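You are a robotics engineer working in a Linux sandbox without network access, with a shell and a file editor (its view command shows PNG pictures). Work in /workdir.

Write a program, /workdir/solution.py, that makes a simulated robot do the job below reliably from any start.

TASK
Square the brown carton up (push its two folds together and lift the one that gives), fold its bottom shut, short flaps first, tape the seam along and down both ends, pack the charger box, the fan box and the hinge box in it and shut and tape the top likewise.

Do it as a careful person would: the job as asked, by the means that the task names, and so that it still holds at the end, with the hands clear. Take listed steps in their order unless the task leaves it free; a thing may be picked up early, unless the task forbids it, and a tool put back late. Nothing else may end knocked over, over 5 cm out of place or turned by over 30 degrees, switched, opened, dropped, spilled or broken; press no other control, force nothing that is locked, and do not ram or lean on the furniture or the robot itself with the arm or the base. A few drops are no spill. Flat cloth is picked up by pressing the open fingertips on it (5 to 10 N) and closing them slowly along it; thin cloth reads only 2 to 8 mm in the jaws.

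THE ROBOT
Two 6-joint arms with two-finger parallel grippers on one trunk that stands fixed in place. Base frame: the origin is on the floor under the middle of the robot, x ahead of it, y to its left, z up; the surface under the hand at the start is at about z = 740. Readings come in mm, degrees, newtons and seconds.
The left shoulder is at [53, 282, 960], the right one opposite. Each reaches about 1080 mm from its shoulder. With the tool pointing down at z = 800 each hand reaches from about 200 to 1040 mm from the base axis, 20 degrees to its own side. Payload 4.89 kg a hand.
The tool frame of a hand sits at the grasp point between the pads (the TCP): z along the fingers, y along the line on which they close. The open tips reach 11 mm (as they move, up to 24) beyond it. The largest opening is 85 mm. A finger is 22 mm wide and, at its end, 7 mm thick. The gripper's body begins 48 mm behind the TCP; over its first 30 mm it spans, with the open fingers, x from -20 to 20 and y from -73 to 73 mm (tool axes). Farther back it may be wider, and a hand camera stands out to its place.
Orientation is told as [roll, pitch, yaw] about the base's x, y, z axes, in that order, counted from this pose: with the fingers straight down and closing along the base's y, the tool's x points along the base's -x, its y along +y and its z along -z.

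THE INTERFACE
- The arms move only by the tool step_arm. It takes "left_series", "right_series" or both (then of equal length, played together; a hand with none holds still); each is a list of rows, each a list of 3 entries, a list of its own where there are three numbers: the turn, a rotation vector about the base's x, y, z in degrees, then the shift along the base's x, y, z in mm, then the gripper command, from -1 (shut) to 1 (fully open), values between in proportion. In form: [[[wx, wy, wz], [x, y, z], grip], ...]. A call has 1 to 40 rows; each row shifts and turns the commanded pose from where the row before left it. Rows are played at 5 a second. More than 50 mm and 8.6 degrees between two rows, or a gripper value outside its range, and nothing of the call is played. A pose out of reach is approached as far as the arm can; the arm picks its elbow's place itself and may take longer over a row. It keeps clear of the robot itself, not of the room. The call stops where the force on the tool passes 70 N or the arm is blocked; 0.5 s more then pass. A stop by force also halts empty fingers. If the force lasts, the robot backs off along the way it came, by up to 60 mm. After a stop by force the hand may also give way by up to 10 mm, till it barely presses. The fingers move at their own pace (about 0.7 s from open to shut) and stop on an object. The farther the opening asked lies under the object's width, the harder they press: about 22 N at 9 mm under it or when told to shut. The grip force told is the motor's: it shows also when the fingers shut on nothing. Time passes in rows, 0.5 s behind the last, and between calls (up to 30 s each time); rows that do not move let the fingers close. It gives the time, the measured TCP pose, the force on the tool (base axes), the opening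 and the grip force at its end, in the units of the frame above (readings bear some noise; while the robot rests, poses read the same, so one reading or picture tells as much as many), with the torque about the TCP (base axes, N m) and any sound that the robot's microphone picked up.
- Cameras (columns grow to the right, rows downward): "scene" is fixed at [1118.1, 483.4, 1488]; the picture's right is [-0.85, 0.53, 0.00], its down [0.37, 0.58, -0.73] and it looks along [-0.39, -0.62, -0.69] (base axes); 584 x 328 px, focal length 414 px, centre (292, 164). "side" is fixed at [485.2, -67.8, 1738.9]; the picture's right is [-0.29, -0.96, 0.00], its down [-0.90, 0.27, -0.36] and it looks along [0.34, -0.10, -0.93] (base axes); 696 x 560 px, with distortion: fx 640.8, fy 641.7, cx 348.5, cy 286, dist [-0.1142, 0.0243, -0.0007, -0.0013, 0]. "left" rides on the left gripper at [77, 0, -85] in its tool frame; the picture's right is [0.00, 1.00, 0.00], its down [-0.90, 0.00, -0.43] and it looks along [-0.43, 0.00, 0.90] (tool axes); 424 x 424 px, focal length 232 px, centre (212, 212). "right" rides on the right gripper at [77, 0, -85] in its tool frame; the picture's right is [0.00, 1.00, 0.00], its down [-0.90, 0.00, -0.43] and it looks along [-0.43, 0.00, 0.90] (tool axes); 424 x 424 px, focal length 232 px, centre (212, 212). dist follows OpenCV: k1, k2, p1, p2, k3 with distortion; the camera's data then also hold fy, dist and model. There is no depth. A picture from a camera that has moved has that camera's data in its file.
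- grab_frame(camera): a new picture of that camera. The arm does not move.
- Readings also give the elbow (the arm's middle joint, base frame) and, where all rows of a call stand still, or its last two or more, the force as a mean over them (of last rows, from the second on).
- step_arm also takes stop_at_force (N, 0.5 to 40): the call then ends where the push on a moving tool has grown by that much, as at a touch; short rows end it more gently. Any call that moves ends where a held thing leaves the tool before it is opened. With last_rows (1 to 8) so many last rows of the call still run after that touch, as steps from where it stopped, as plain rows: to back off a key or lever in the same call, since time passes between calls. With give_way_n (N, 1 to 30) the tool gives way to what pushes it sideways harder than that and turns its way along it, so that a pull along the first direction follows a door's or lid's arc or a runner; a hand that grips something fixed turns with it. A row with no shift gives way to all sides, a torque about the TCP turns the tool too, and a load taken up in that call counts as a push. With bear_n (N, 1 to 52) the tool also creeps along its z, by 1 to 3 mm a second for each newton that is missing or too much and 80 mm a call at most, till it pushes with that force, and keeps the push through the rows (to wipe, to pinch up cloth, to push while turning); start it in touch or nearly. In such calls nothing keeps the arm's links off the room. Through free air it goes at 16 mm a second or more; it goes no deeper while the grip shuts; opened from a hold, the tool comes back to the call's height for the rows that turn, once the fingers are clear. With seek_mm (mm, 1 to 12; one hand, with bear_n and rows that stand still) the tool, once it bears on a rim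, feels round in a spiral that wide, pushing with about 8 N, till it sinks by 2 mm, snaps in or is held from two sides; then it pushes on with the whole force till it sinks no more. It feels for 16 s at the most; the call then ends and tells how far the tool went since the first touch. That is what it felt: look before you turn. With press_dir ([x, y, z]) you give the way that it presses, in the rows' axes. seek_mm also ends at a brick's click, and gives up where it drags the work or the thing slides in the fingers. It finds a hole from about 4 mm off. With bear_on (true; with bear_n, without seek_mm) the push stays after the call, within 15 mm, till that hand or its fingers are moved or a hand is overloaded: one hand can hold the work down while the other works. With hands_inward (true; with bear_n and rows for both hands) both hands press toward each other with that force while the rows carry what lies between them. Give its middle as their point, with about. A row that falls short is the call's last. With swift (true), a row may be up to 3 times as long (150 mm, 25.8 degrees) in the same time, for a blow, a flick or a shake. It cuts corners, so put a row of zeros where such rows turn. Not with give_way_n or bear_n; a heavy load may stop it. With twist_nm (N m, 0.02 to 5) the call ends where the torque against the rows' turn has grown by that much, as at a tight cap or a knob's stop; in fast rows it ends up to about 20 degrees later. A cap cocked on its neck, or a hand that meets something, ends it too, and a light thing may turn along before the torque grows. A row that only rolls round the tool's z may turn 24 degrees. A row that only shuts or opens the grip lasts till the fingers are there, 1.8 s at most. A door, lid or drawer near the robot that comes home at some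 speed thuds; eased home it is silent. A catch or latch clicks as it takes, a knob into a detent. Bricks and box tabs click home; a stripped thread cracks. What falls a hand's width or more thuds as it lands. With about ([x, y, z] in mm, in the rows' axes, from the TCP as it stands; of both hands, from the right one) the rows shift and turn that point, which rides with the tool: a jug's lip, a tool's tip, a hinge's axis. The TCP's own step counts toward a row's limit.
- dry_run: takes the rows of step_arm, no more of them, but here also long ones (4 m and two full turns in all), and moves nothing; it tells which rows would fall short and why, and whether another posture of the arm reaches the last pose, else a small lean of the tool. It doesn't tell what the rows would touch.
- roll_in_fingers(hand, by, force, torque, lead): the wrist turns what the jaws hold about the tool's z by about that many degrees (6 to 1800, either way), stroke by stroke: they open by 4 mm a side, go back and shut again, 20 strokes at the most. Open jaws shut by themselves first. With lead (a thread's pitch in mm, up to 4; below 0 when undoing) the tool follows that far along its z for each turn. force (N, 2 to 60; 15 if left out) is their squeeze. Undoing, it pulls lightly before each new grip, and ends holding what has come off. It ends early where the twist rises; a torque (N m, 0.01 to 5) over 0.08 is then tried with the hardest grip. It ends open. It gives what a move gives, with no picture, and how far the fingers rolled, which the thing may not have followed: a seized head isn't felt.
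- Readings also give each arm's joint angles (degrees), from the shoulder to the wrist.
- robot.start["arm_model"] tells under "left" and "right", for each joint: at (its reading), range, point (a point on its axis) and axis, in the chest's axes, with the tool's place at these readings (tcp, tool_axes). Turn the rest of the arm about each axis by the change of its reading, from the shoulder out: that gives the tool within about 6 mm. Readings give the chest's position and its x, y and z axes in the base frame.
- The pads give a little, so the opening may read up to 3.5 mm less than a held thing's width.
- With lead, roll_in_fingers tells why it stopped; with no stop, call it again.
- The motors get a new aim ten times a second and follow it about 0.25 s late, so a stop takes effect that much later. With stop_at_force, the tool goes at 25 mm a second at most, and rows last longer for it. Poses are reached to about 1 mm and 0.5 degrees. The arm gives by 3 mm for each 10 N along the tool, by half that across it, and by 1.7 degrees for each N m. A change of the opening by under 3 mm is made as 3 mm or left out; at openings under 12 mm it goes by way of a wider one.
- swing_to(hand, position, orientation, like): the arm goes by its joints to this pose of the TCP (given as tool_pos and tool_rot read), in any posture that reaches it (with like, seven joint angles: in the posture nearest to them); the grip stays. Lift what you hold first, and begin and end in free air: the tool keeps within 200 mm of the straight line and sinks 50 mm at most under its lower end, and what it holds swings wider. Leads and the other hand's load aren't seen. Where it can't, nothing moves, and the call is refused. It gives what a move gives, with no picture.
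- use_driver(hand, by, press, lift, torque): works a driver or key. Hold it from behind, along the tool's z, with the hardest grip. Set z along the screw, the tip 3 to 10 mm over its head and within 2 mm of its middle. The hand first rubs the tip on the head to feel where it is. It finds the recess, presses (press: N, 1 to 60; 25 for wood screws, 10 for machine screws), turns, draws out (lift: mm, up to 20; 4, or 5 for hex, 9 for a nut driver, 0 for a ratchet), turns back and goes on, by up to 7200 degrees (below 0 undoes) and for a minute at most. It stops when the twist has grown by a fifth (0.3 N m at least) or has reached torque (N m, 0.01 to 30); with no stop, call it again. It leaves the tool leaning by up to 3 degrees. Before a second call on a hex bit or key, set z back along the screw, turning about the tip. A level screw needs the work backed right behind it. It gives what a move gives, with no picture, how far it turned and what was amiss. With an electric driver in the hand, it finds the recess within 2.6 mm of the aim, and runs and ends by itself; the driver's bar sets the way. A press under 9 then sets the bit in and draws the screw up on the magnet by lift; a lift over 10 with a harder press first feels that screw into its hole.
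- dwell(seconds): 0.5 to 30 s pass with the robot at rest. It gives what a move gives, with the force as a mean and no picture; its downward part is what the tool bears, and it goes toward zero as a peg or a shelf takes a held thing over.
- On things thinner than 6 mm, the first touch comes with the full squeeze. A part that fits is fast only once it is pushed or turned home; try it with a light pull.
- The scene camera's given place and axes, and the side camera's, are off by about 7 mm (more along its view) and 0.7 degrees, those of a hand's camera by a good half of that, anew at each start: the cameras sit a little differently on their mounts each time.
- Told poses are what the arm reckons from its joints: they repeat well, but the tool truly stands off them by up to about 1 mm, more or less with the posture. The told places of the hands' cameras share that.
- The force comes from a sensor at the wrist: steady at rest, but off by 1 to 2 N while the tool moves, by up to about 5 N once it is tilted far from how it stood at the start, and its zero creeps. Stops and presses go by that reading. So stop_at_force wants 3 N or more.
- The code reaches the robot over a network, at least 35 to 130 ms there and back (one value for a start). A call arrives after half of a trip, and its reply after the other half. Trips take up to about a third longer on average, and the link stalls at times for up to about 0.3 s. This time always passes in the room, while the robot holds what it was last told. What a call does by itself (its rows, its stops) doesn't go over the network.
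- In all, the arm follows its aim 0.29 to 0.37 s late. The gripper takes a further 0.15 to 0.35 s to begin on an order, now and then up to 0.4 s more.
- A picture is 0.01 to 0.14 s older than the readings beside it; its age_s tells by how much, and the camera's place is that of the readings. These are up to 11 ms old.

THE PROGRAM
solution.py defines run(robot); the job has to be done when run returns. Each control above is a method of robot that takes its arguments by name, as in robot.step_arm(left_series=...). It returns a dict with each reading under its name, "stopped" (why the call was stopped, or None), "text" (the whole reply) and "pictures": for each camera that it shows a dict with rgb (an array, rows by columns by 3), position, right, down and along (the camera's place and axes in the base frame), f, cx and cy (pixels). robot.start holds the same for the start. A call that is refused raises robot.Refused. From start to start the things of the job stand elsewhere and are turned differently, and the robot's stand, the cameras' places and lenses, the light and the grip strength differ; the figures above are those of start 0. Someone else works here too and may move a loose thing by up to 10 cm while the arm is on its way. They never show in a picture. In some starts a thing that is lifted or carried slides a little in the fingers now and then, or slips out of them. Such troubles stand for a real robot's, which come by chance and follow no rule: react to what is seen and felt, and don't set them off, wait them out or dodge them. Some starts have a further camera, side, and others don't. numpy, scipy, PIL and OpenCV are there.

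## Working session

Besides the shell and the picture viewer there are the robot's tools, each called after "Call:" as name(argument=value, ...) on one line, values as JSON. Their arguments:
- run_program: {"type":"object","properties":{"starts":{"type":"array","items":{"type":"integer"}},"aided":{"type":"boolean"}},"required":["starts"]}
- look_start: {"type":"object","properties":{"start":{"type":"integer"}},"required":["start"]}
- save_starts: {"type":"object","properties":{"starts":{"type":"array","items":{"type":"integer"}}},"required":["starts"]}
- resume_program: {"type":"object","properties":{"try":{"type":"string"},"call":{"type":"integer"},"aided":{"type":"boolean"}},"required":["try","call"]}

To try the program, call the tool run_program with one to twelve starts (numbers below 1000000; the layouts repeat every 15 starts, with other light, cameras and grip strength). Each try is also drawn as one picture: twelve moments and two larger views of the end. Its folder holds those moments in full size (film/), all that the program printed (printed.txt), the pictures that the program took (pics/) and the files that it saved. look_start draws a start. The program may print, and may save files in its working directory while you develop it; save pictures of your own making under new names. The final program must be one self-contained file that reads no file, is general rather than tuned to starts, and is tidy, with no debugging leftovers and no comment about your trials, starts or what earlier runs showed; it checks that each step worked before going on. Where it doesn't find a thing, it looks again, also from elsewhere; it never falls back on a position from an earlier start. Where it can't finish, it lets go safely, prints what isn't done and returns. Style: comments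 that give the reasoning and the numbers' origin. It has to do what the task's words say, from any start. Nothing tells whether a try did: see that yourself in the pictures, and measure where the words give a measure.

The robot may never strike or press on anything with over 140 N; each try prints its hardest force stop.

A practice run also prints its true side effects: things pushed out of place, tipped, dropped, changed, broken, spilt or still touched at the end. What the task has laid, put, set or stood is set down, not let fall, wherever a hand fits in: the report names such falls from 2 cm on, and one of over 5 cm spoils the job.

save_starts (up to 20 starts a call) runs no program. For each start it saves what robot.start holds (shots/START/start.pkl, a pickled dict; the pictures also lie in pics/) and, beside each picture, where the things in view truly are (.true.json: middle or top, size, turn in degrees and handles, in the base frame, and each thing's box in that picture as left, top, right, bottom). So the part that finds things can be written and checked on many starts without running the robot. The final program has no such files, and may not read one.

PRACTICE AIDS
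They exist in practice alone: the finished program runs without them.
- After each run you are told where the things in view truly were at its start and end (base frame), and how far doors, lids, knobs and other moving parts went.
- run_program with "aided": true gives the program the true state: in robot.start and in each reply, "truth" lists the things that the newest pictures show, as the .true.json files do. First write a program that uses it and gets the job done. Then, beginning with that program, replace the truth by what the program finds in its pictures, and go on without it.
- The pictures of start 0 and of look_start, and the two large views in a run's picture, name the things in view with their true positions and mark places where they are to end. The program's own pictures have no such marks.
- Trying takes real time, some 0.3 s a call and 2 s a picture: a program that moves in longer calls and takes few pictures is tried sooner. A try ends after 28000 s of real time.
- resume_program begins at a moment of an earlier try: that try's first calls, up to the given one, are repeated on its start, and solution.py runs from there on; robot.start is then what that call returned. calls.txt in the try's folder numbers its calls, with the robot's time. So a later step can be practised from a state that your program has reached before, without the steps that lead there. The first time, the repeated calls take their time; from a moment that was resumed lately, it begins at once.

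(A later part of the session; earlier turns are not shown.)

View /workdir/tmp/a.png

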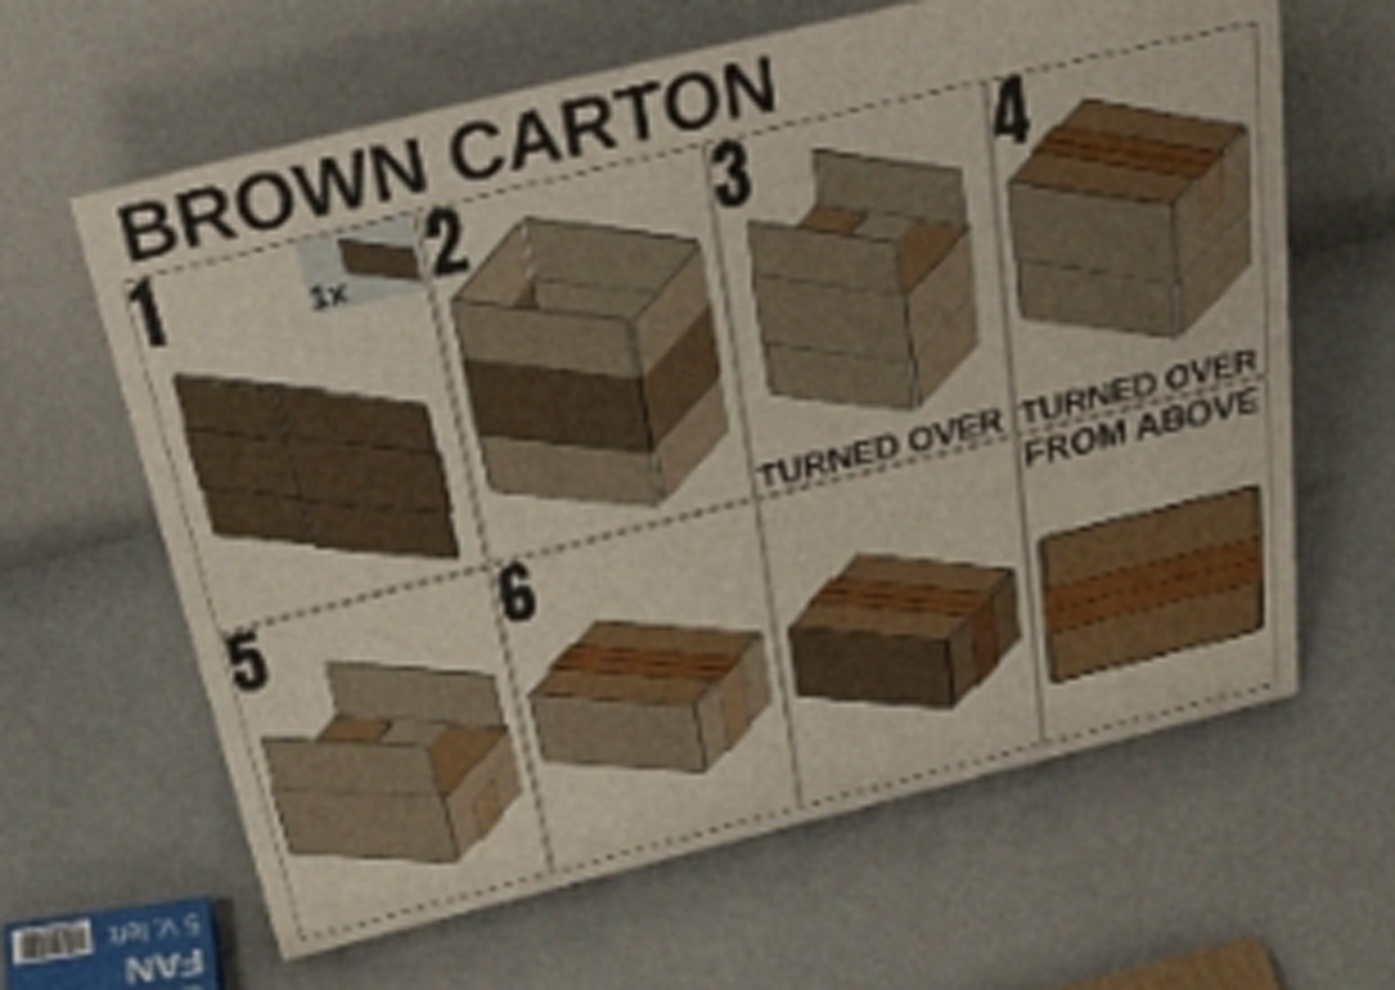

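View /workdir/tmp/m_scene.png

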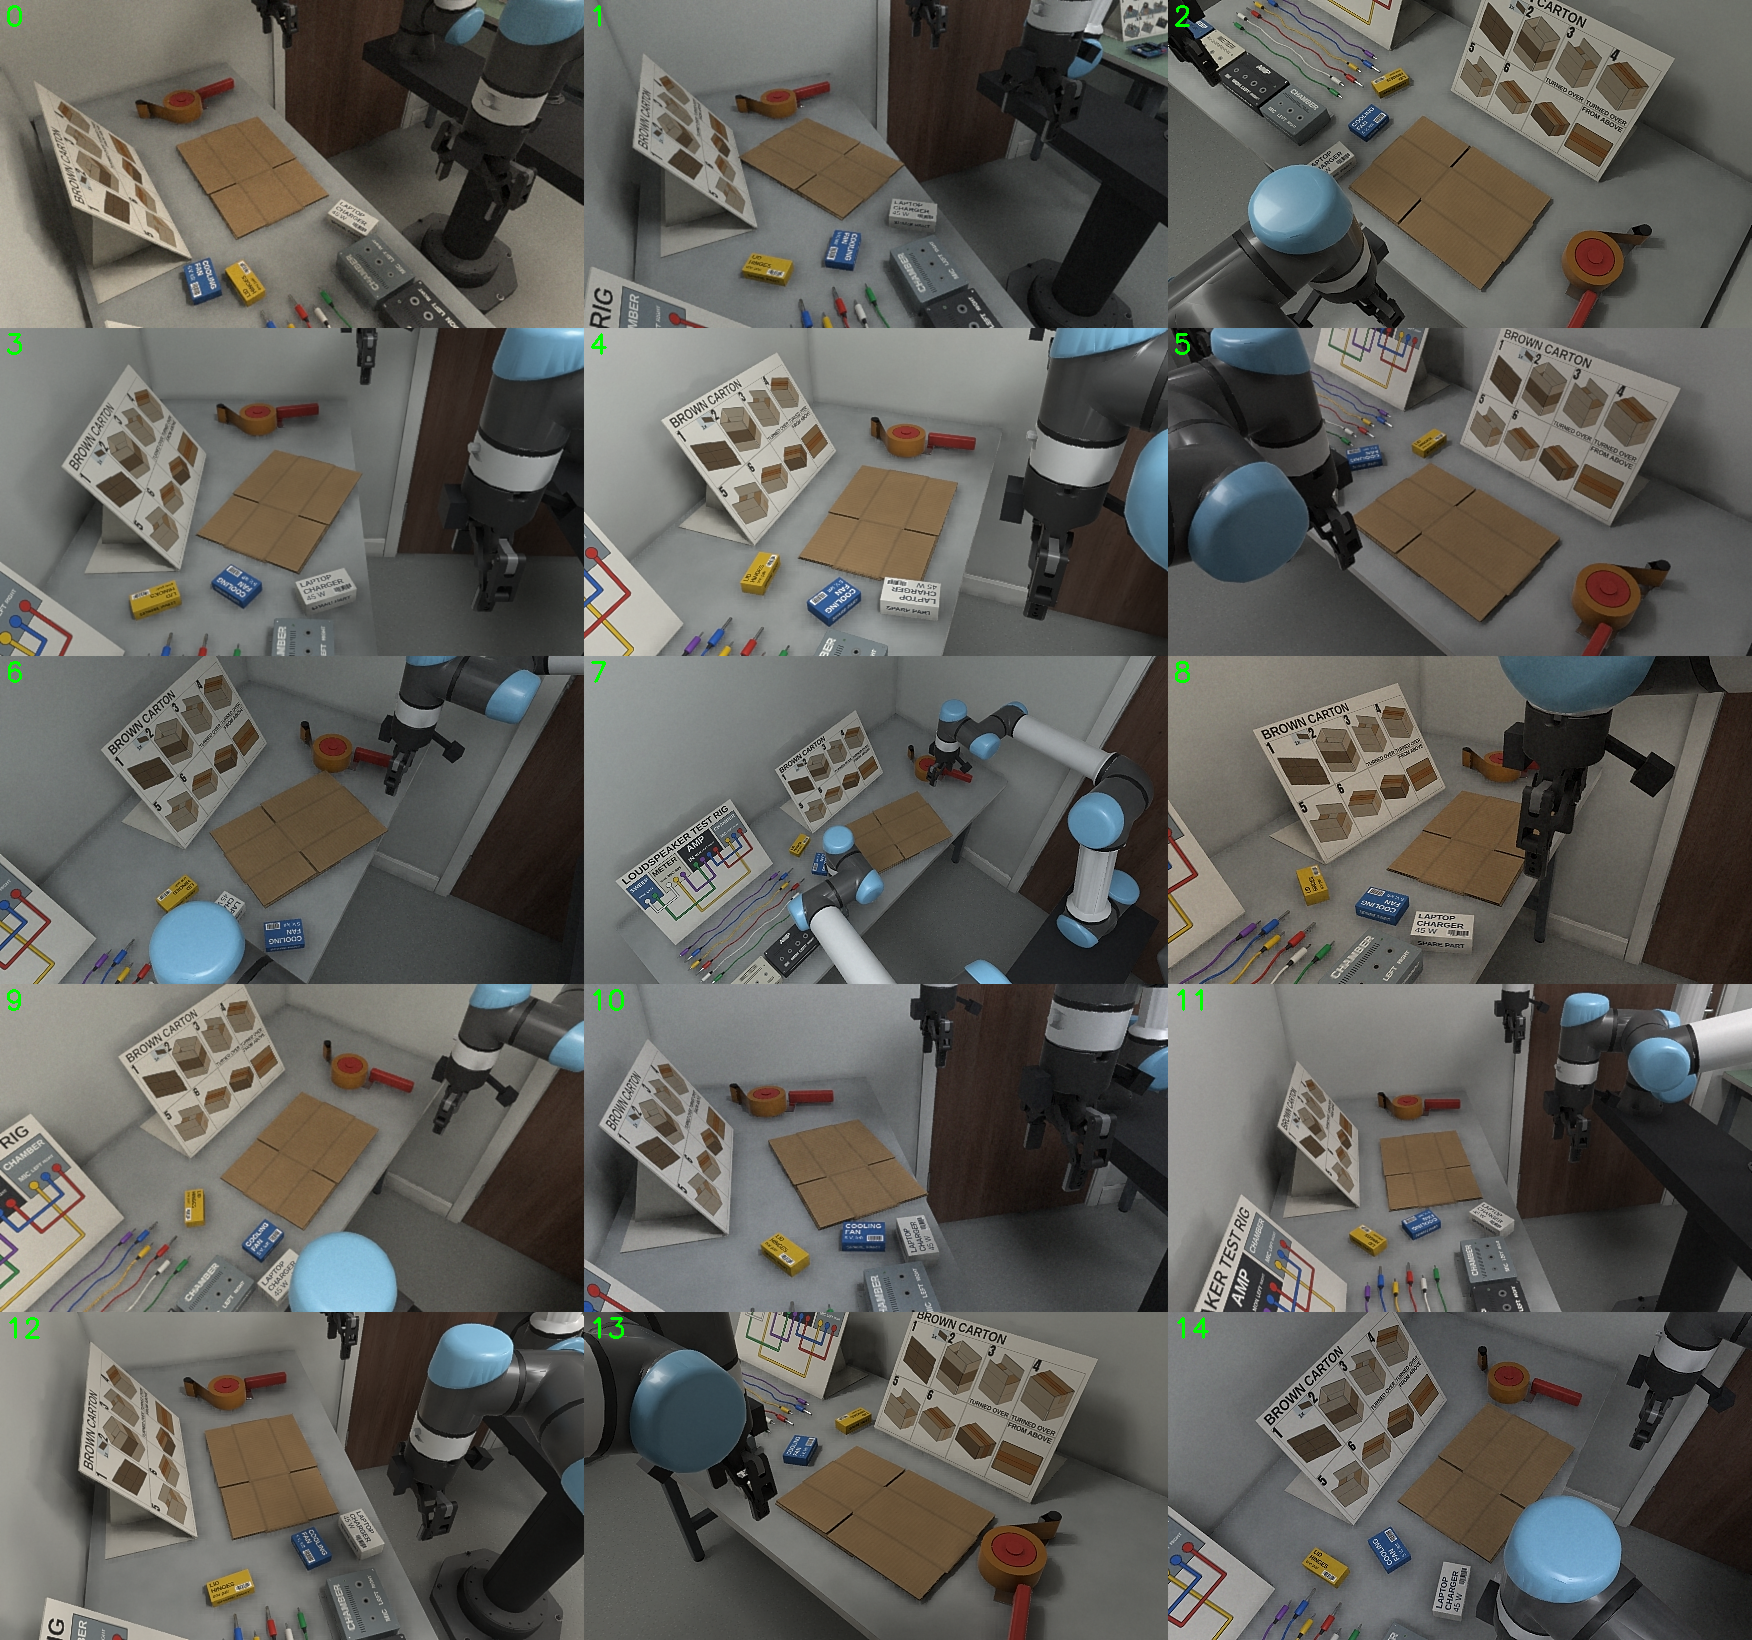

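View /workdir/tmp/m_right.png

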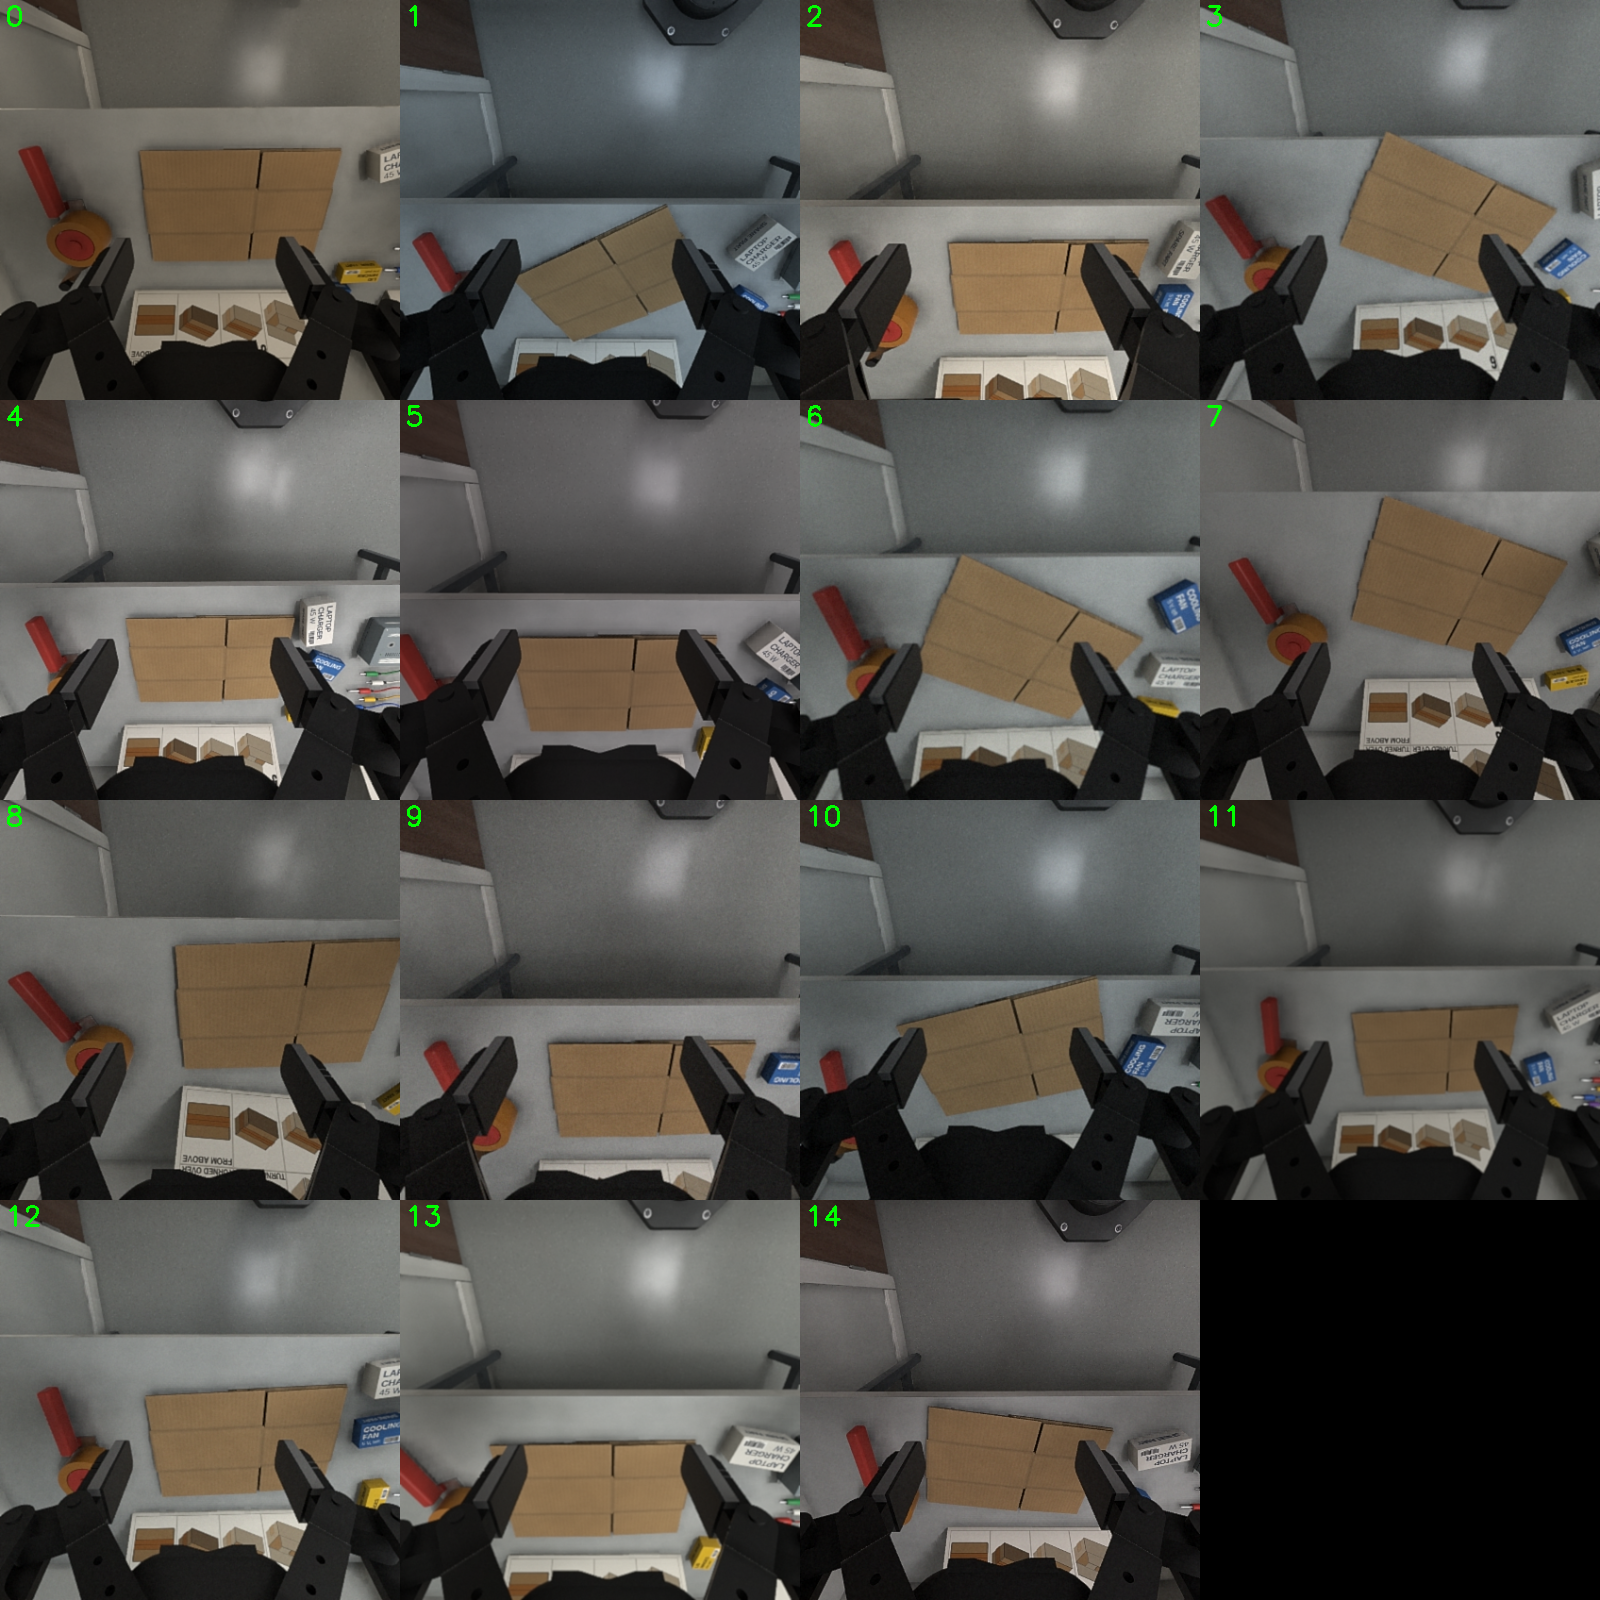

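```bash
cd /workdir; cat > tmp/tt.py <<'EOF'
import json,glob,pickle
names=set()
for s in range(15):
    T={}
    for f in glob.glob(f'shots/{s}/pics/*.true.json'):
        for t in json.load(open(f))['things']:
            T[t['name']]=t
    names|=set(T)
    d=pickle.load(open(f'shots/{s}/start.pkl','rb'))
    print('start',s,'chest',d['chest position'],d['left_tool_pos'],d['right_tool_pos'],d['right_tool_rot'])
    for n in ['brown carton','brown carton inside','charger box','fan box','hinge box']:
        t=T.get(n)
        if t: print('   ',n,t.get('centre',t.get('top')),t['size'],t['yaw'],t.get('foot_top_z'))
print(names)
EOF
python3 tmp/tt.py
```

```text
start 0 chest [0.0, -0.0, 959.9] [670.3, 255.8, 1038.5] [660.9, -312.0, 1047.7] [0.0, 0.0, 0.0]
    brown carton [795.0, -165.0, 742.0] [220.0, 101.0, 4.0] -90.0 [740.0, 743.0]
    brown carton inside [750.0, -165.0, 818.0] [208.0, 138.0] -90.0 None
    charger box [682.0, 46.0, 758.0] [100.0, 55.0, 36.0] 109.0 [740.0, 776.0]
    fan box [1026.0, 4.0, 752.0] [80.0, 56.0, 24.0] 82.0 [740.0, 764.0]
    hinge box [956.0, 53.0, 753.0] [85.0, 42.0, 26.0] -87.0 [740.0, 766.0]
start 1 chest [-0.2, -0.0, 960.0] [558.3, 51.4, 1047.7] [493.3, -388.2, 1023.9] [-0.1, 0.0, 0.0]
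    brown carton [761.0, -295.0, 742.0] [220.0, 101.0, 4.0] -61.0 [740.0, 743.0]
    brown carton inside [722.0, -317.0, 818.0] [208.0, 138.0] -61.0 None
    charger box [675.0, -76.0, 758.0] [100.0, 55.0, 36.0] 147.0 [740.0, 776.0]
    fan box [847.0, -52.0, 752.0] [80.0, 56.0, 24.0] 57.0 [740.0, 764.0]
    hinge box [996.0, -64.0, 753.0] [85.0, 42.0, 26.0] 143.0 [740.0, 766.0]
start 2 chest [0.0, -0.1, 960.1] [604.2, 165.2, 1029.9] [502.8, -333.2, 997.9] [-0.1, -0.1, 0.1]
    brown carton [795.0, -165.0, 742.0] [220.0, 101.0, 4.0] -90.0 [740.0, 743.0]
    brown carton inside [750.0, -165.0, 818.0] [208.0, 138.0] -90.0 None
    charger box [680.0, 5.0, 758.0] [100.0, 55.0, 36.0] -7.0 [740.0, 776.0]
    fan box [820.0, 25.0, 752.0] [80.0, 56.0, 24.0] 0.0 [740.0, 764.0]
    hinge box [942.0, 69.0, 753.0] [85.0, 42.0, 26.0] 162.0 [740.0, 766.0]
start 3 chest [-0.2, -0.0, 960.0] [522.9, 202.5, 1015.9] [608.8, -335.5, 1036.4] [-0.1, 0.1, -0.1]
    brown carton [808.0, -178.0, 742.0] [220.0, 101.0, 4.0] -115.0 [740.0, 743.0]
    brown carton inside [767.0, -159.0, 818.0] [208.0, 138.0] -115.0 None
    charger box [686.0, 28.0, 758.0] [100.0, 55.0, 36.0] -158.0 [740.0, 776.0]
    fan box [855.0, 14.0, 752.0] [80.0, 56.0, 24.0] -34.0 [740.0, 764.0]
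    hinge box [1001.0, 53.0, 753.0] [85.0, 42.0, 26.0] 27.0 [740.0, 766.0]
start 4 chest [0.1, 0.0, 959.9] [548.2, 118.5, 994.8] [560.1, -267.3, 1072.2] [0.0, -0.1, 0.0]
    brown carton [845.0, -165.0, 742.0] [220.0, 101.0, 4.0] -90.0 [740.0, 743.0]
    brown carton inside [800.0, -165.0, 818.0] [208.0, 138.0] -90.0 None
    charger box [725.0, -16.0, 758.0] [100.0, 55.0, 36.0] 10.0 [740.0, 776.0]
    fan box [852.0, 29.0, 752.0] [80.0, 56.0, 24.0] 67.0 [740.0, 764.0]
    hinge box [1011.0, 12.0, 753.0] [85.0, 42.0, 26.0] -82.0 [740.0, 766.0]
start 5 chest [-0.0, -0.1, 959.9] [666.9, 195.7, 1006.2] [564.5, -321.5, 983.2] [0.0, 0.0, 0.0]
    brown carton [845.0, -215.0, 742.0] [220.0, 101.0, 4.0] -90.0 [740.0, 743.0]
    brown carton inside [800.0, -215.0, 818.0] [208.0, 138.0] -90.0 None
    charger box [740.0, 2.0, 758.0] [100.0, 55.0, 36.0] 54.0 [740.0, 776.0]
    fan box [870.0, 20.0, 752.0] [80.0, 56.0, 24.0] 148.0 [740.0, 764.0]
    hinge box [1015.0, -59.0, 753.0] [85.0, 42.0, 26.0] 2.0 [740.0, 766.0]
start 6 chest [0.2, -0.0, 960.0] [624.9, 213.2, 1007.0] [593.1, -346.5, 994.9] [0.0, 0.0, -0.1]
    brown carton [820.0, -227.0, 742.0] [220.0, 101.0, 4.0] -116.0 [740.0, 743.0]
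    brown carton inside [780.0, -207.0, 818.0] [208.0, 138.0] -116.0 None
    charger box [820.0, -4.0, 758.0] [100.0, 55.0, 36.0] 86.0 [740.0, 776.0]
    fan box [685.0, -36.0, 752.0] [80.0, 56.0, 24.0] 35.0 [740.0, 764.0]
    hinge box [938.0, -6.0, 753.0] [85.0, 42.0, 26.0] 77.0 [740.0, 766.0]
start 7 chest [0.0, -0.1, 959.8] [651.0, 140.5, 1006.3] [689.4, -367.1, 1063.2] [-0.2, -0.2, 0.1]
    brown carton [806.0, -189.0, 742.0] [220.0, 101.0, 4.0] -108.0 [740.0, 743.0]
    brown carton inside [764.0, -175.0, 818.0] [208.0, 138.0] -108.0 None
    charger box [704.0, 26.0, 758.0] [100.0, 55.0, 36.0] 37.0 [740.0, 776.0]
    fan box [889.0, 37.0, 752.0] [80.0, 56.0, 24.0] 124.0 [740.0, 764.0]
    hinge box [1009.0, 36.0, 753.0] [85.0, 42.0, 26.0] -74.0 [740.0, 766.0]
start 8 chest [0.1, 0.0, 960.0] [547.5, 119.7, 1045.8] [696.7, -402.5, 1017.3] [-0.1, 0.0, 0.0]
    brown carton [805.0, -181.0, 742.0] [220.0, 101.0, 4.0] -88.0 [740.0, 743.0]
    brown carton inside [761.0, -183.0, 818.0] [208.0, 138.0] -88.0 None
    charger box [729.0, 41.0, 758.0] [100.0, 55.0, 36.0] -157.0 [740.0, 776.0]
    fan box [862.0, 31.0, 752.0] [80.0, 56.0, 24.0] 8.0 [740.0, 764.0]
    hinge box [1016.0, 48.0, 753.0] [85.0, 42.0, 26.0] -34.0 [740.0, 766.0]
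start 9 chest [0.1, -0.0, 960.1] [520.5, 208.0, 1023.5] [558.7, -335.1, 980.1] [0.0, 0.0, 0.0]
    brown carton [845.0, -165.0, 742.0] [220.0, 101.0, 4.0] -90.0 [740.0, 743.0]
    brown carton inside [800.0, -165.0, 818.0] [208.0, 138.0] -90.0 None
    charger box [689.0, 61.0, 758.0] [100.0, 55.0, 36.0] -96.0 [740.0, 776.0]
    fan box [776.0, 18.0, 752.0] [80.0, 56.0, 24.0] -93.0 [740.0, 764.0]
    hinge box [957.0, 44.0, 753.0] [85.0, 42.0, 26.0] 134.0 [740.0, 766.0]
start 10 chest [0.2, -0.0, 960.0] [605.9, 166.4, 1040.8] [594.7, -326.2, 996.1] [0.0, 0.0, 0.0]
    brown carton [790.0, -234.0, 742.0] [220.0, 101.0, 4.0] -75.0 [740.0, 743.0]
    brown carton inside [747.0, -246.0, 818.0] [208.0, 138.0] -75.0 None
    charger box [712.0, -14.0, 758.0] [100.0, 55.0, 36.0] -91.0 [740.0, 776.0]
    fan box [803.0, -52.0, 752.0] [80.0, 56.0, 24.0] 168.0 [740.0, 764.0]
    hinge box [951.0, -35.0, 753.0] [85.0, 42.0, 26.0] 127.0 [740.0, 766.0]
start 11 chest [0.1, -0.1, 960.2] [550.9, 104.4, 1010.8] [546.4, -342.0, 1077.6] [-0.1, -0.1, 0.0]
    brown carton [809.0, -188.0, 742.0] [220.0, 101.0, 4.0] -88.0 [740.0, 743.0]
    brown carton inside [764.0, -190.0, 818.0] [208.0, 138.0] -88.0 None
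    charger box [682.0, 26.0, 758.0] [100.0, 55.0, 36.0] 126.0 [740.0, 776.0]
    fan box [853.0, 1.0, 752.0] [80.0, 56.0, 24.0] 25.0 [740.0, 764.0]
    hinge box [982.0, 36.0, 753.0] [85.0, 42.0, 26.0] -48.0 [740.0, 766.0]
start 12 chest [-0.0, -0.0, 959.9] [651.9, 125.1, 980.7] [622.9, -326.9, 1017.0] [0.0, 0.0, 0.0]
    brown carton [815.0, -164.0, 742.0] [220.0, 101.0, 4.0] -87.0 [740.0, 743.0]
    brown carton inside [770.0, -166.0, 818.0] [208.0, 138.0] -87.0 None
    charger box [663.0, 12.0, 758.0] [100.0, 55.0, 36.0] 98.0 [740.0, 776.0]
    fan box [776.0, 17.0, 752.0] [80.0, 56.0, 24.0] 101.0 [740.0, 764.0]
    hinge box [955.0, 66.0, 753.0] [85.0, 42.0, 26.0] -172.0 [740.0, 766.0]
start 13 chest [-0.0, 0.1, 959.9] [538.3, 156.7, 995.3] [532.2, -281.1, 978.7] [0.0, 0.0, 0.0]
    brown carton [813.0, -220.0, 742.0] [220.0, 101.0, 4.0] -89.0 [740.0, 743.0]
    brown carton inside [768.0, -220.0, 818.0] [208.0, 138.0] -89.0 None
    charger box [690.0, -13.0, 758.0] [100.0, 55.0, 36.0] -101.0 [740.0, 776.0]
    fan box [831.0, -30.0, 752.0] [80.0, 56.0, 24.0] 29.0 [740.0, 764.0]
    hinge box [999.0, -40.0, 753.0] [85.0, 42.0, 26.0] 173.0 [740.0, 766.0]
start 14 chest [-0.0, -0.1, 960.0] [556.3, 66.0, 1041.8] [508.6, -370.3, 1027.7] [0.0, 0.0, 0.0]
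    brown carton [779.0, -266.0, 742.0] [220.0, 101.0, 4.0] -99.0 [740.0, 743.0]
    brown carton inside [735.0, -259.0, 818.0] [208.0, 138.0] -99.0 None
    charger box [711.0, -48.0, 758.0] [100.0, 55.0, 36.0] -74.0 [740.0, 776.0]
    fan box [869.0, -68.0, 752.0] [80.0, 56.0, 24.0] -28.0 [740.0, 764.0]
    hinge box [961.0, 25.0, 753.0] [85.0, 42.0, 26.0] 176.0 [740.0, 766.0]
{'green plug', 'brown carton back wall', 'brown carton left top flap', 'brown carton back bottom flap', 'brown carton left bottom flap', 'red tape gun', 'brown carton left wall', 'brown carton right wall', 'brown carton front bottom flap', 'brown carton inside', 'white plug', 'brown carton back top flap', 'blue plug', 'yellow plug', 'charger box', 'brown carton front top flap', 'red plug', 'brown carton', 'hinge box', 'brown carton right bottom flap', 'fan box'}
```

Call:
look_start(start=2)

```text
t: 0.0
left_tool_pos: [604.2, 165.2, 1029.9]
left_tool_rot: [0.0, 0.1, -0.1]
left_ft_force: [0.0, 0.0, 0.0]
left_torque: [0.0, 0.0, 0.0]
left_finger_gap: 85.1
left_grasp_force: 0.1
left_joint angles: [12.2, 14.5, 0.0, 90.2, 104.6, 90.0, 12.1]
left_elbow: [163.0, 390.9, 1371.1]
right_tool_pos: [502.8, -333.2, 997.9]
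right_tool_rot: [-0.1, -0.1, 0.1]
right_ft_force: [0.0, 0.0, 0.0]
right_torque: [0.0, 0.0, 0.0]
right_finger_gap: 85.1
right_grasp_force: 0.0
right_joint angles: [-6.1, -4.6, 0.0, 116.1, 111.6, 90.1, -6.3]
right_elbow: [27.0, -409.0, 1383.9]
chest position: [0.0, -0.1, 960.1]
chest axes: [[1.0, 0.0, 0.0], [0.0, 1.0, 0.0], [0.0, 0.0, 1.0]]
pictures: runs/002_start2/pics/000_scene.png, runs/002_start2/pics/000_right.png, runs/002_start2/pics/000_left.png, runs/002_start2/pics/000_side.png
```

```bash
cd /workdir; cat > tmp/tt.py <<'EOF'
import json,glob,pickle
for s in range(15):
    T={}
    for f in glob.glob(f'shots/{s}/pics/*.true.json'):
        for t in json.load(open(f))['things']:
            T[t['name']]=t
    t=T.get('red tape gun')
    if t: t.pop('box',None)
    print(s,t)
    if s in (2,5):
        for n in sorted(T):
            if 'carton' in n:
                T[n].pop('box',None); print('    ',T[n])
EOF
python3 tmp/tt.py
```

```text
0 None
1 None
2 None
     {'name': 'brown carton', 'centre': [795.0, -165.0, 742.0], 'size': [220.0, 101.0, 4.0], 'yaw': -90.0, 'tilt': 0, 'foot_top_z': [740.0, 743.0]}
     {'name': 'brown carton back bottom flap', 'centre': [706.0, -315.0, 751.0], 'handles': [[676.0, -351.0, 751.0]], 'moves': 'turns', 'axis': [0.0, -1.0, 0.0], 'pivot': [744.0, -315.0, 751.0], 'now': 0.0, 'shut_open': [90.0, 0.0]}
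     {'name': 'brown carton back wall', 'centre': [795.0, -315.0, 751.0], 'moves': 'turns', 'axis': [-1.0, 0.0, 0.0], 'pivot': [795.0, -425.0, 749.0], 'now': 178.0, 'shut_open': [90.0, 0.0]}
     {'name': 'brown carton front bottom flap', 'centre': [706.0, -165.0, 742.0], 'handles': [[676.0, -129.0, 742.0]], 'moves': 'turns', 'axis': [0.0, 1.0, 0.0], 'pivot': [744.0, -165.0, 742.0], 'now': 0.0, 'shut_open': [90.0, 0.0]}
     {'name': 'brown carton inside', 'top': [750.0, -165.0, 818.0], 'size': [208.0, 138.0], 'yaw': -90.0}
     {'name': 'brown carton left bottom flap', 'centre': [710.0, -130.0, 748.0], 'handles': [[680.0, -154.0, 749.0]], 'moves': 'turns', 'axis': [0.0, -1.0, 0.03], 'pivot': [748.0, -130.0, 748.0], 'now': 0.0, 'shut_open': [90.0, 0.0]}
     {'name': 'brown carton left wall', 'centre': [795.0, -130.0, 748.0], 'moves': 'turns', 'axis': [-1.0, 0.0, 0.0], 'pivot': [795.0, -205.0, 749.0], 'now': 2.0, 'shut_open': [90.0, 0.0]}
     {'name': 'brown carton right bottom flap', 'centre': [710.0, -350.0, 744.0], 'handles': [[680.0, -326.0, 744.0]], 'moves': 'turns', 'axis': [0.0, 1.0, -0.03], 'pivot': [748.0, -350.0, 744.0], 'now': -0.0, 'shut_open': [90.0, 0.0]}
3 None
4 None
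5 None
     {'name': 'brown carton', 'centre': [845.0, -215.0, 742.0], 'size': [220.0, 101.0, 4.0], 'yaw': -90.0, 'tilt': 0, 'foot_top_z': [740.0, 743.0]}
     {'name': 'brown carton back bottom flap', 'centre': [756.0, -365.0, 751.0], 'handles': [[726.0, -401.0, 751.0]], 'moves': 'turns', 'axis': [0.0, -1.0, 0.0], 'pivot': [794.0, -365.0, 751.0], 'now': 0.0, 'shut_open': [90.0, 0.0]}
     {'name': 'brown carton back wall', 'centre': [845.0, -365.0, 751.0], 'moves': 'turns', 'axis': [-1.0, 0.0, 0.0], 'pivot': [845.0, -475.0, 749.0], 'now': 178.0, 'shut_open': [90.0, 0.0]}
     {'name': 'brown carton front bottom flap', 'centre': [756.0, -215.0, 742.0], 'handles': [[726.0, -179.0, 742.0]], 'moves': 'turns', 'axis': [0.0, 1.0, 0.0], 'pivot': [794.0, -215.0, 742.0], 'now': 0.0, 'shut_open': [90.0, 0.0]}
     {'name': 'brown carton inside', 'top': [800.0, -215.0, 818.0], 'size': [208.0, 138.0], 'yaw': -90.0}
     {'name': 'brown carton left bottom flap', 'centre': [760.0, -180.0, 748.0], 'handles': [[730.0, -204.0, 749.0]], 'moves': 'turns', 'axis': [0.0, -1.0, 0.03], 'pivot': [798.0, -180.0, 748.0], 'now': 0.0, 'shut_open': [90.0, 0.0]}
     {'name': 'brown carton left wall', 'centre': [845.0, -180.0, 748.0], 'moves': 'turns', 'axis': [-1.0, 0.0, 0.0], 'pivot': [845.0, -255.0, 749.0], 'now': 2.0, 'shut_open': [90.0, 0.0]}
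     {'name': 'brown carton right bottom flap', 'centre': [760.0, -400.0, 744.0], 'handles': [[730.0, -376.0, 744.0]], 'moves': 'turns', 'axis': [0.0, 1.0, -0.03], 'pivot': [798.0, -400.0, 744.0], 'now': -0.0, 'shut_open': [90.0, 0.0]}
     {'name': 'brown carton right wall', 'centre': [845.0, -400.0, 744.0], 'moves': 'turns', 'axis': [-1.0, 0.0, 0.0], 'pivot': [845.0, -325.0, 743.0], 'now': 2.0, 'shut_open': [90.0, 0.0]}
6 {'name': 'red tape gun', 'centre': [789.0, -579.0, 769.0], 'size': [307.0, 125.0, 58.0], 'yaw': 7.0, 'tilt': 0, 'foot_top_z': [740.0, 798.0], 'handles': [[699.0, -608.0, 769.0]]}
7 None
8 {'name': 'red tape gun', 'centre': [866.0, -613.0, 769.0], 'size': [307.0, 125.0, 58.0], 'yaw': 25.0, 'tilt': 0, 'foot_top_z': [740.0, 798.0], 'handles': [[789.0, -668.0, 769.0]]}
9 None
10 None
11 None
12 None
13 None
14 None
```

View /workdir/runs/002_start2/pics/000_scene.png

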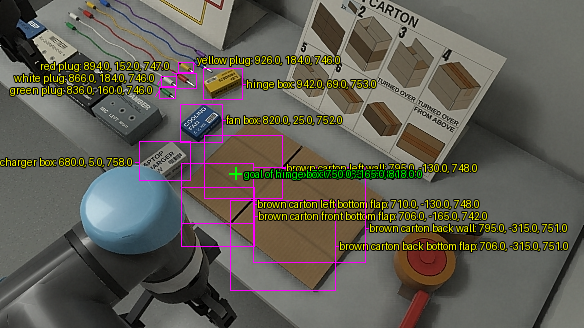

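```bash
cd /workdir; mkdir -p dev; cat > dev/base.py <<'EOF'
import numpy as np, cv2, json, time, os
from scipy.spatial.transform import Rotation as Rot
np.set_printoptions(precision=1, suppress=True, linewidth=200)
R0 = np.diag([-1.0, 1.0, -1.0])
def V(*a): return np.array(a, float)
def unit(v):
    v=np.asarray(v,float); return v/np.linalg.norm(v)
def rot(axis, deg): return Rot.from_rotvec(unit(axis)*np.radians(deg)).as_matrix()
def rpy(r,p,y): return Rot.from_euler('xyz',[r,p,y],degrees=True).as_matrix()@R0
def to_rpy(R): return Rot.from_matrix(R@R0.T).as_euler('xyz',degrees=True)
def frame(z,y):
    z=unit(z); y=np.asarray(y,float); y=unit(y-z*(y@z)); return np.column_stack([np.cross(y,z),y,z])
def frame_zx(z,x):
    z=unit(z); x=np.asarray(x,float); x=unit(x-z*(x@z)); return np.column_stack([x,np.cross(z,x),z])
def rv(Ra,Rb): return np.degrees(Rot.from_matrix(Rb@Ra.T).as_rotvec())
class Bot:
    def __init__(s, robot):
        s.r=robot; s.last=robot.start; s.truth={}; s.n=0
        s.grip={}
        for h in('left','right'):
            s.grip[h]=1.0 if s.last[h+'_finger_gap']>80 else -1.0
        s.take(robot.start)
    def take(s,o):
        if 'left_tool_pos' in o: s.last=o
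        for t in o.get('truth',[]) or []: s.truth[t['name']]=t
        return o
    def p(s,h): return np.array(s.last[h+'_tool_pos'],float)
    def R(s,h): return rpy(*s.last[h+'_tool_rot'])
    def f(s,h): return np.array(s.last[h+'_ft_force'],float)
    def gap(s,h): return s.last[h+'_finger_gap']
    def say(s,tag=''):
        o=s.last
        print(f"[{tag}] t={o['t']} stop={o.get('stopped')}", *[f"| {h[0]} {o[h+'_tool_pos']} {o[h+'_tool_rot']} F{o[h+'_ft_force']} g{o[h+'_finger_gap']}" for h in('left','right')])
    def path(s, paths, step=40, turn=8, hold=0, **kw):
        """paths: {hand:[(p,R,grip),...]} equal numbers of waypoints"""
        hs=list(paths); n=len(paths[hs[0]])
        cur={h:(s.p(h),s.R(h)) for h in hs}; rows={h:[] for h in hs}
        for i in range(n):
            k=1; seg={}
            for h in hs:
                w=paths[h][i]; p=cur[h][0] if w[0] is None else np.asarray(w[0],float); R=cur[h][1] if len(w)<2 or w[1] is None else w[1]
                if len(w)>2 and w[2] is not None: s.grip[h]=float(w[2])
                d=p-cur[h][0]; a=rv(cur[h][1],R); seg[h]=(a,d); cur[h]=(p,R)
                k=max(k,int(np.ceil(np.linalg.norm(d)/step-1e-6)),int(np.ceil(np.linalg.norm(a)/turn-1e-6)))
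            for h in hs: rows[h]+=[[(seg[h][0]/k).tolist(),(seg[h][1]/k).tolist(),s.grip[h]]]*k
        for h in hs: rows[h]+=[[[0,0,0],[0,0,0],s.grip[h]]]*hold
        N=len(rows[hs[0]])
        for i in range(0,N,40):
            o=s.take(s.r.step_arm(**{h+'_series':rows[h][i:i+40] for h in hs},**kw))
            if o['stopped']: break
        return o
    def go(s,h,p=None,R=None,g=None,**kw): return s.path({h:[(p,R,g)]},**kw)
    def snap(s,cam,name=None):
        o=s.r.grab_frame(camera=cam); s.take(o); pic=o['pictures'][cam]
        if name:
            cv2.imwrite(name+'.png',pic['rgb'][:,:,::-1])
            json.dump({k:(v.tolist() if hasattr(v,'tolist') else v) for k,v in pic.items() if k!='rgb'},open(name+'.json','w'))
        return pic
def G(mm): return float(np.clip(mm/42.5-1,-1,1))
CAM=V(77,0,-85); CAM_ALONG=V(-0.43,0,0.9027)
def look_pose(target,along,dist,up_hint):
    """tool pose with the camera looking along `along` at target; tool x roughly up_hint"""
    C=frame_zx(along,up_hint); T=frame_zx(CAM_ALONG,V(1,0,0)); R=C@T.T
    return np.asarray(target,float)-unit(along)*dist-R@CAM, R
EOF
cat > dev/e1.py <<'EOF'
def run(robot):
    b=Bot(robot); print(os.getcwd(), os.listdir('.'))
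    t0=time.time()
    o=b.go('right',V(760,-560,980),rpy(0,0,0)); print(o['text']); print(o.keys(), o['pictures'].keys()); print(time.time()-t0)
    b.snap('right','g0'); print(time.time()-t0)
    print(b.truth.get('red tape gun'))
    g=V(*b.truth['red tape gun']['centre']); yaw=b.truth['red tape gun']['yaw']; u=rot((0,0,1),yaw)@V(1,0,0); w=np.cross(V(0,0,1),u)
    for i,(tg,al,d,up) in enumerate([(g,(0,0,-1),280,-u),(g+u*90,(0,0,-1),190,-u),(g+u*90,V(0,0,-1)-w*0.8,200,V(0,0,-1)*0-u),(g+u*40,V(0,0,-1)+u*0.8,230,-u),(g-u*60,(0,0,-1),200,-u)]):
        p,R=look_pose(tg,al,d,up); print(p,to_rpy(R))
        b.go('right',p,R); b.say(i); b.snap('right',f'g{i+1}')
    b.go('right',V(660,-312,1047),rpy(0,0,0))
    print(json.dumps(b.truth,indent=0)[:200])
    o=robot.dry_run(right_series=[[[0,0,0],[300,0,-200],1]]); print(o)
EOF
cat > dev/mk.sh <<'EOF'
#!/bin/bash
cd /workdir; cat dev/base.py "$@" > solution.py; python3 -m py_compile solution.py && echo ok
EOF
chmod +x dev/mk.sh; dev/mk.sh dev/e1.py
```

```text
ok
```

Call:
run_program(starts=[0], aided=true)

```text
start 0: the program ran to its end; ended at 12 s after 14 calls; force stops 0; side effects: none; picture: runs/003_start0/film.png
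truly, at the start (base frame, mm): brown carton middle [795.0, -165.0, 742.0], turned -90.0 degrees; charger box middle [682.0, 46.0, 758.0], turned 109.0 degrees; brown carton inside top [750.0, -165.0, 818.0], turned -90.0 degrees; fan box middle [1026.0, 4.0, 752.0], turned 82.0 degrees; hinge box middle [956.0, 53.0, 753.0], turned -87.0 degrees; brown carton back bottom flap middle [706.0, -315.0, 751.0], turned to 0.0 degrees (shut 90.0, open 0.0); brown carton back wall middle [795.0, -315.0, 751.0], turned to 178.0 degrees (shut 90.0, open 0.0); brown carton front bottom flap middle [706.0, -165.0, 742.0], turned to 0.0 degrees (shut 90.0, open 0.0); green plug middle [836.0, 160.0, 746.0], turned 1.0 degrees; brown carton left bottom flap middle [710.0, -130.0, 748.0], turned to 0.0 degrees (shut 90.0, open 0.0); white plug middle [866.0, 184.0, 746.0], turned 1.0 degrees; brown carton back top flap middle [884.0, -315.0, 751.0], turned to 0.0 degrees (shut 90.0, open 0.0); brown carton left wall middle [795.0, -130.0, 748.0], turned to 2.0 degrees (shut 90.0, open 0.0); red plug middle [894.0, 152.0, 747.0], turned 179.0 degrees; yellow plug middle [926.0, 184.0, 746.0], turned 1.0 degrees; brown carton front top flap middle [884.0, -165.0, 742.0], turned to 0.0 degrees (shut 90.0, open 0.0)
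truly, at the end (base frame, mm): brown carton middle [795.0, -165.0, 742.0], turned -90.0 degrees; charger box middle [682.0, 46.0, 758.0], turned 109.0 degrees; brown carton inside top [750.0, -165.0, 818.0], turned -90.0 degrees; fan box middle [1026.0, 4.0, 752.0], turned 82.0 degrees; hinge box middle [956.0, 53.0, 753.0], turned -87.0 degrees; brown carton back bottom flap middle [706.0, -315.0, 751.0], turned to 0.0 degrees (shut 90.0, open 0.0); brown carton back wall middle [795.0, -315.0, 751.0], turned to 178.0 degrees (shut 90.0, open 0.0); brown carton front bottom flap middle [706.0, -165.0, 742.0], turned to 0.0 degrees (shut 90.0, open 0.0); green plug middle [836.0, 160.0, 746.0], turned 1.0 degrees; brown carton left bottom flap middle [710.0, -130.0, 748.0], turned to 0.0 degrees (shut 90.0, open 0.0); white plug middle [866.0, 184.0, 746.0], turned 1.0 degrees; brown carton back top flap middle [884.0, -315.0, 751.0], turned to 0.0 degrees (shut 90.0, open 0.0); brown carton left wall middle [795.0, -130.0, 748.0], turned to 2.0 degrees (shut 90.0, open 0.0); red plug middle [894.0, 152.0, 747.0], turned 179.0 degrees; yellow plug middle [926.0, 184.0, 746.0], turned 1.0 degrees; brown carton front top flap middle [884.0, -165.0, 742.0], turned to 0.0 degrees (shut 90.0, open 0.0)
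truly, parts that move: brown carton back bottom flap turns from 90 (shut) to 0 (open) degrees: 0 at the start, 0 to 0 on the way, 0 at the end; brown carton back wall turns from 90 (shut) to 0 (open) degrees: 178 at the start, 178 to 178 on the way, 178 at the end; brown carton front bottom flap turns from 90 (shut) to 0 (open) degrees: 0 at the start, 0 to 0 on the way, 0 at the end; brown carton left bottom flap turns from 90 (shut) to 0 (open) degrees: 0 at the start, 0 to 0 on the way, 0 at the end; brown carton back top flap turns from 90 (shut) to 0 (open) degrees: 0 at the start, 0 to 0 on the way, 0 at the end; brown carton left wall turns from 90 (shut) to 0 (open) degrees: 2 at the start, 2 to 2 on the way, 2 at the end; brown carton front top flap turns from 90 (shut) to 0 (open) degrees: 0 at the start, 0 to 0 on the way, 0 at the end; brown carton right wall turns from 90 (shut) to 0 (open) degrees: 2 at the start, 2 to 2 on the way, 2 at the end
own carton inside', 'top': [750.0, -165.0, 818.0], 'size': [208.0, 138.0], 'yaw': -90.0}, {'name': 'fan box', 'centre': [1026.0, 4.0, 752.0], 'size': [80.0, 56.0, 24.0], 'yaw': 82.0, 'tilt': 0, 'foot_top_z': [740.0, 764.0]}, {'name': 'hinge box', 'centre': [956.0, 53.0, 753.0], 'size': [85.0, 42.0, 26.0], 'yaw': -87.0, 'tilt': 0, 'foot_top_z': [740.0, 766.0]}, {'name': 'brown carton back bottom flap', 'centre': [706.0, -315.0, 751.0], 'handles': [[676.0, -351.0, 751.0]], 'moves': 'turns', 'axis': [0.0, -1.0, 0.0], 'pivot': [744.0, -315.0, 751.0], 'now': 0.0, 'shut_open': [90.0, 0.0]}, {'name': 'brown carton right bottom flap', 'centre': [710.0, -350.0, 744.0], 'handles': [[680.0, -326.0, 744.0]], 'moves': 'turns', 'axis': [0.0, 1.0, -0.03], 'pivot': [748.0, -350.0, 744.0], 'now': -0.0, 'shut_open': [90.0, 0.0]}, {'name':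 'brown carton back wall', 'centre': [795.0, -315.0, 751.0], 'moves': 'turns', 'axis': [-1.0, 0.0, 0.0], 'pivot': [795.0, -425.0, 749.0], 'now': 178.0, 'shut_open': [90.0, 0.0]}, {'name': 'brown carton right wall', 'centre': [795.0, -350.0, 744.0], 'moves': 'turns', 'axis': [-1.0, 0.0, 0.0], 'pivot': [795.0, -275.0, 743.0], 'now': 2.0, 'shut_open': [90.0, 0.0]}, {'name': 'brown carton front bottom flap', 'centre': [706.0, -165.0, 742.0], 'handles': [[676.0, -129.0, 742.0]], 'moves': 'turns', 'axis': [0.0, 1.0, 0.0], 'pivot': [744.0, -165.0, 742.0], 'now': 0.0, 'shut_open': [90.0, 0.0]}, {'name': 'green plug', 'centre': [836.0, 160.0, 746.0], 'size': [12.0, 12.0, 52.0], 'yaw': 1.0, 'tilt': 90, 'foot_top_z': [739.0, 753.0]}, {'name': 'brown carton left bottom flap', 'centre': [710.0, -130.0, 748.0], 'handles': [[680.0, -154.0, 749.0]], 'moves': 'turns', 'axis': [0.0, -1.0, 0.03], 'pivot': [748.0, -130.0, 748.0], 'now': 0.0, 'shut_open': [90.0, 0.0]}, {'name': 'white plug', 'centre': [866.0, 184.0, 746.0], 'size': [12.0, 12.0, 52.0], 'yaw': 1.0, 'tilt': 90, 'foot_top_z': [739.0, 753.0]}, {'name': 'brown carton back top flap', 'centre': [884.0, -315.0, 751.0], 'handles': [[914.0, -315.0, 751.0]], 'moves': 'turns', 'axis': [0.0, 1.0, 0.0], 'pivot': [846.0, -315.0, 751.0], 'now': 0.0, 'shut_open': [90.0, 0.0]}, {'name': 'brown carton left wall', 'centre': [795.0, -130.0, 748.0], 'moves': 'turns', 'axis': [-1.0, 0.0, 0.0], 'pivot': [795.0, -205.0, 749.0], 'now': 2.0, 'shut_open': [90.0, 0.0]}, {'name': 'red plug', 'centre': [894.0, 152.0, 747.0], 'size': [14.0, 14.0, 68.0], 'yaw': 179.0, 'tilt': 90, 'foot_top_z': [739.0, 755.0]}], 'pictures': {}}
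```

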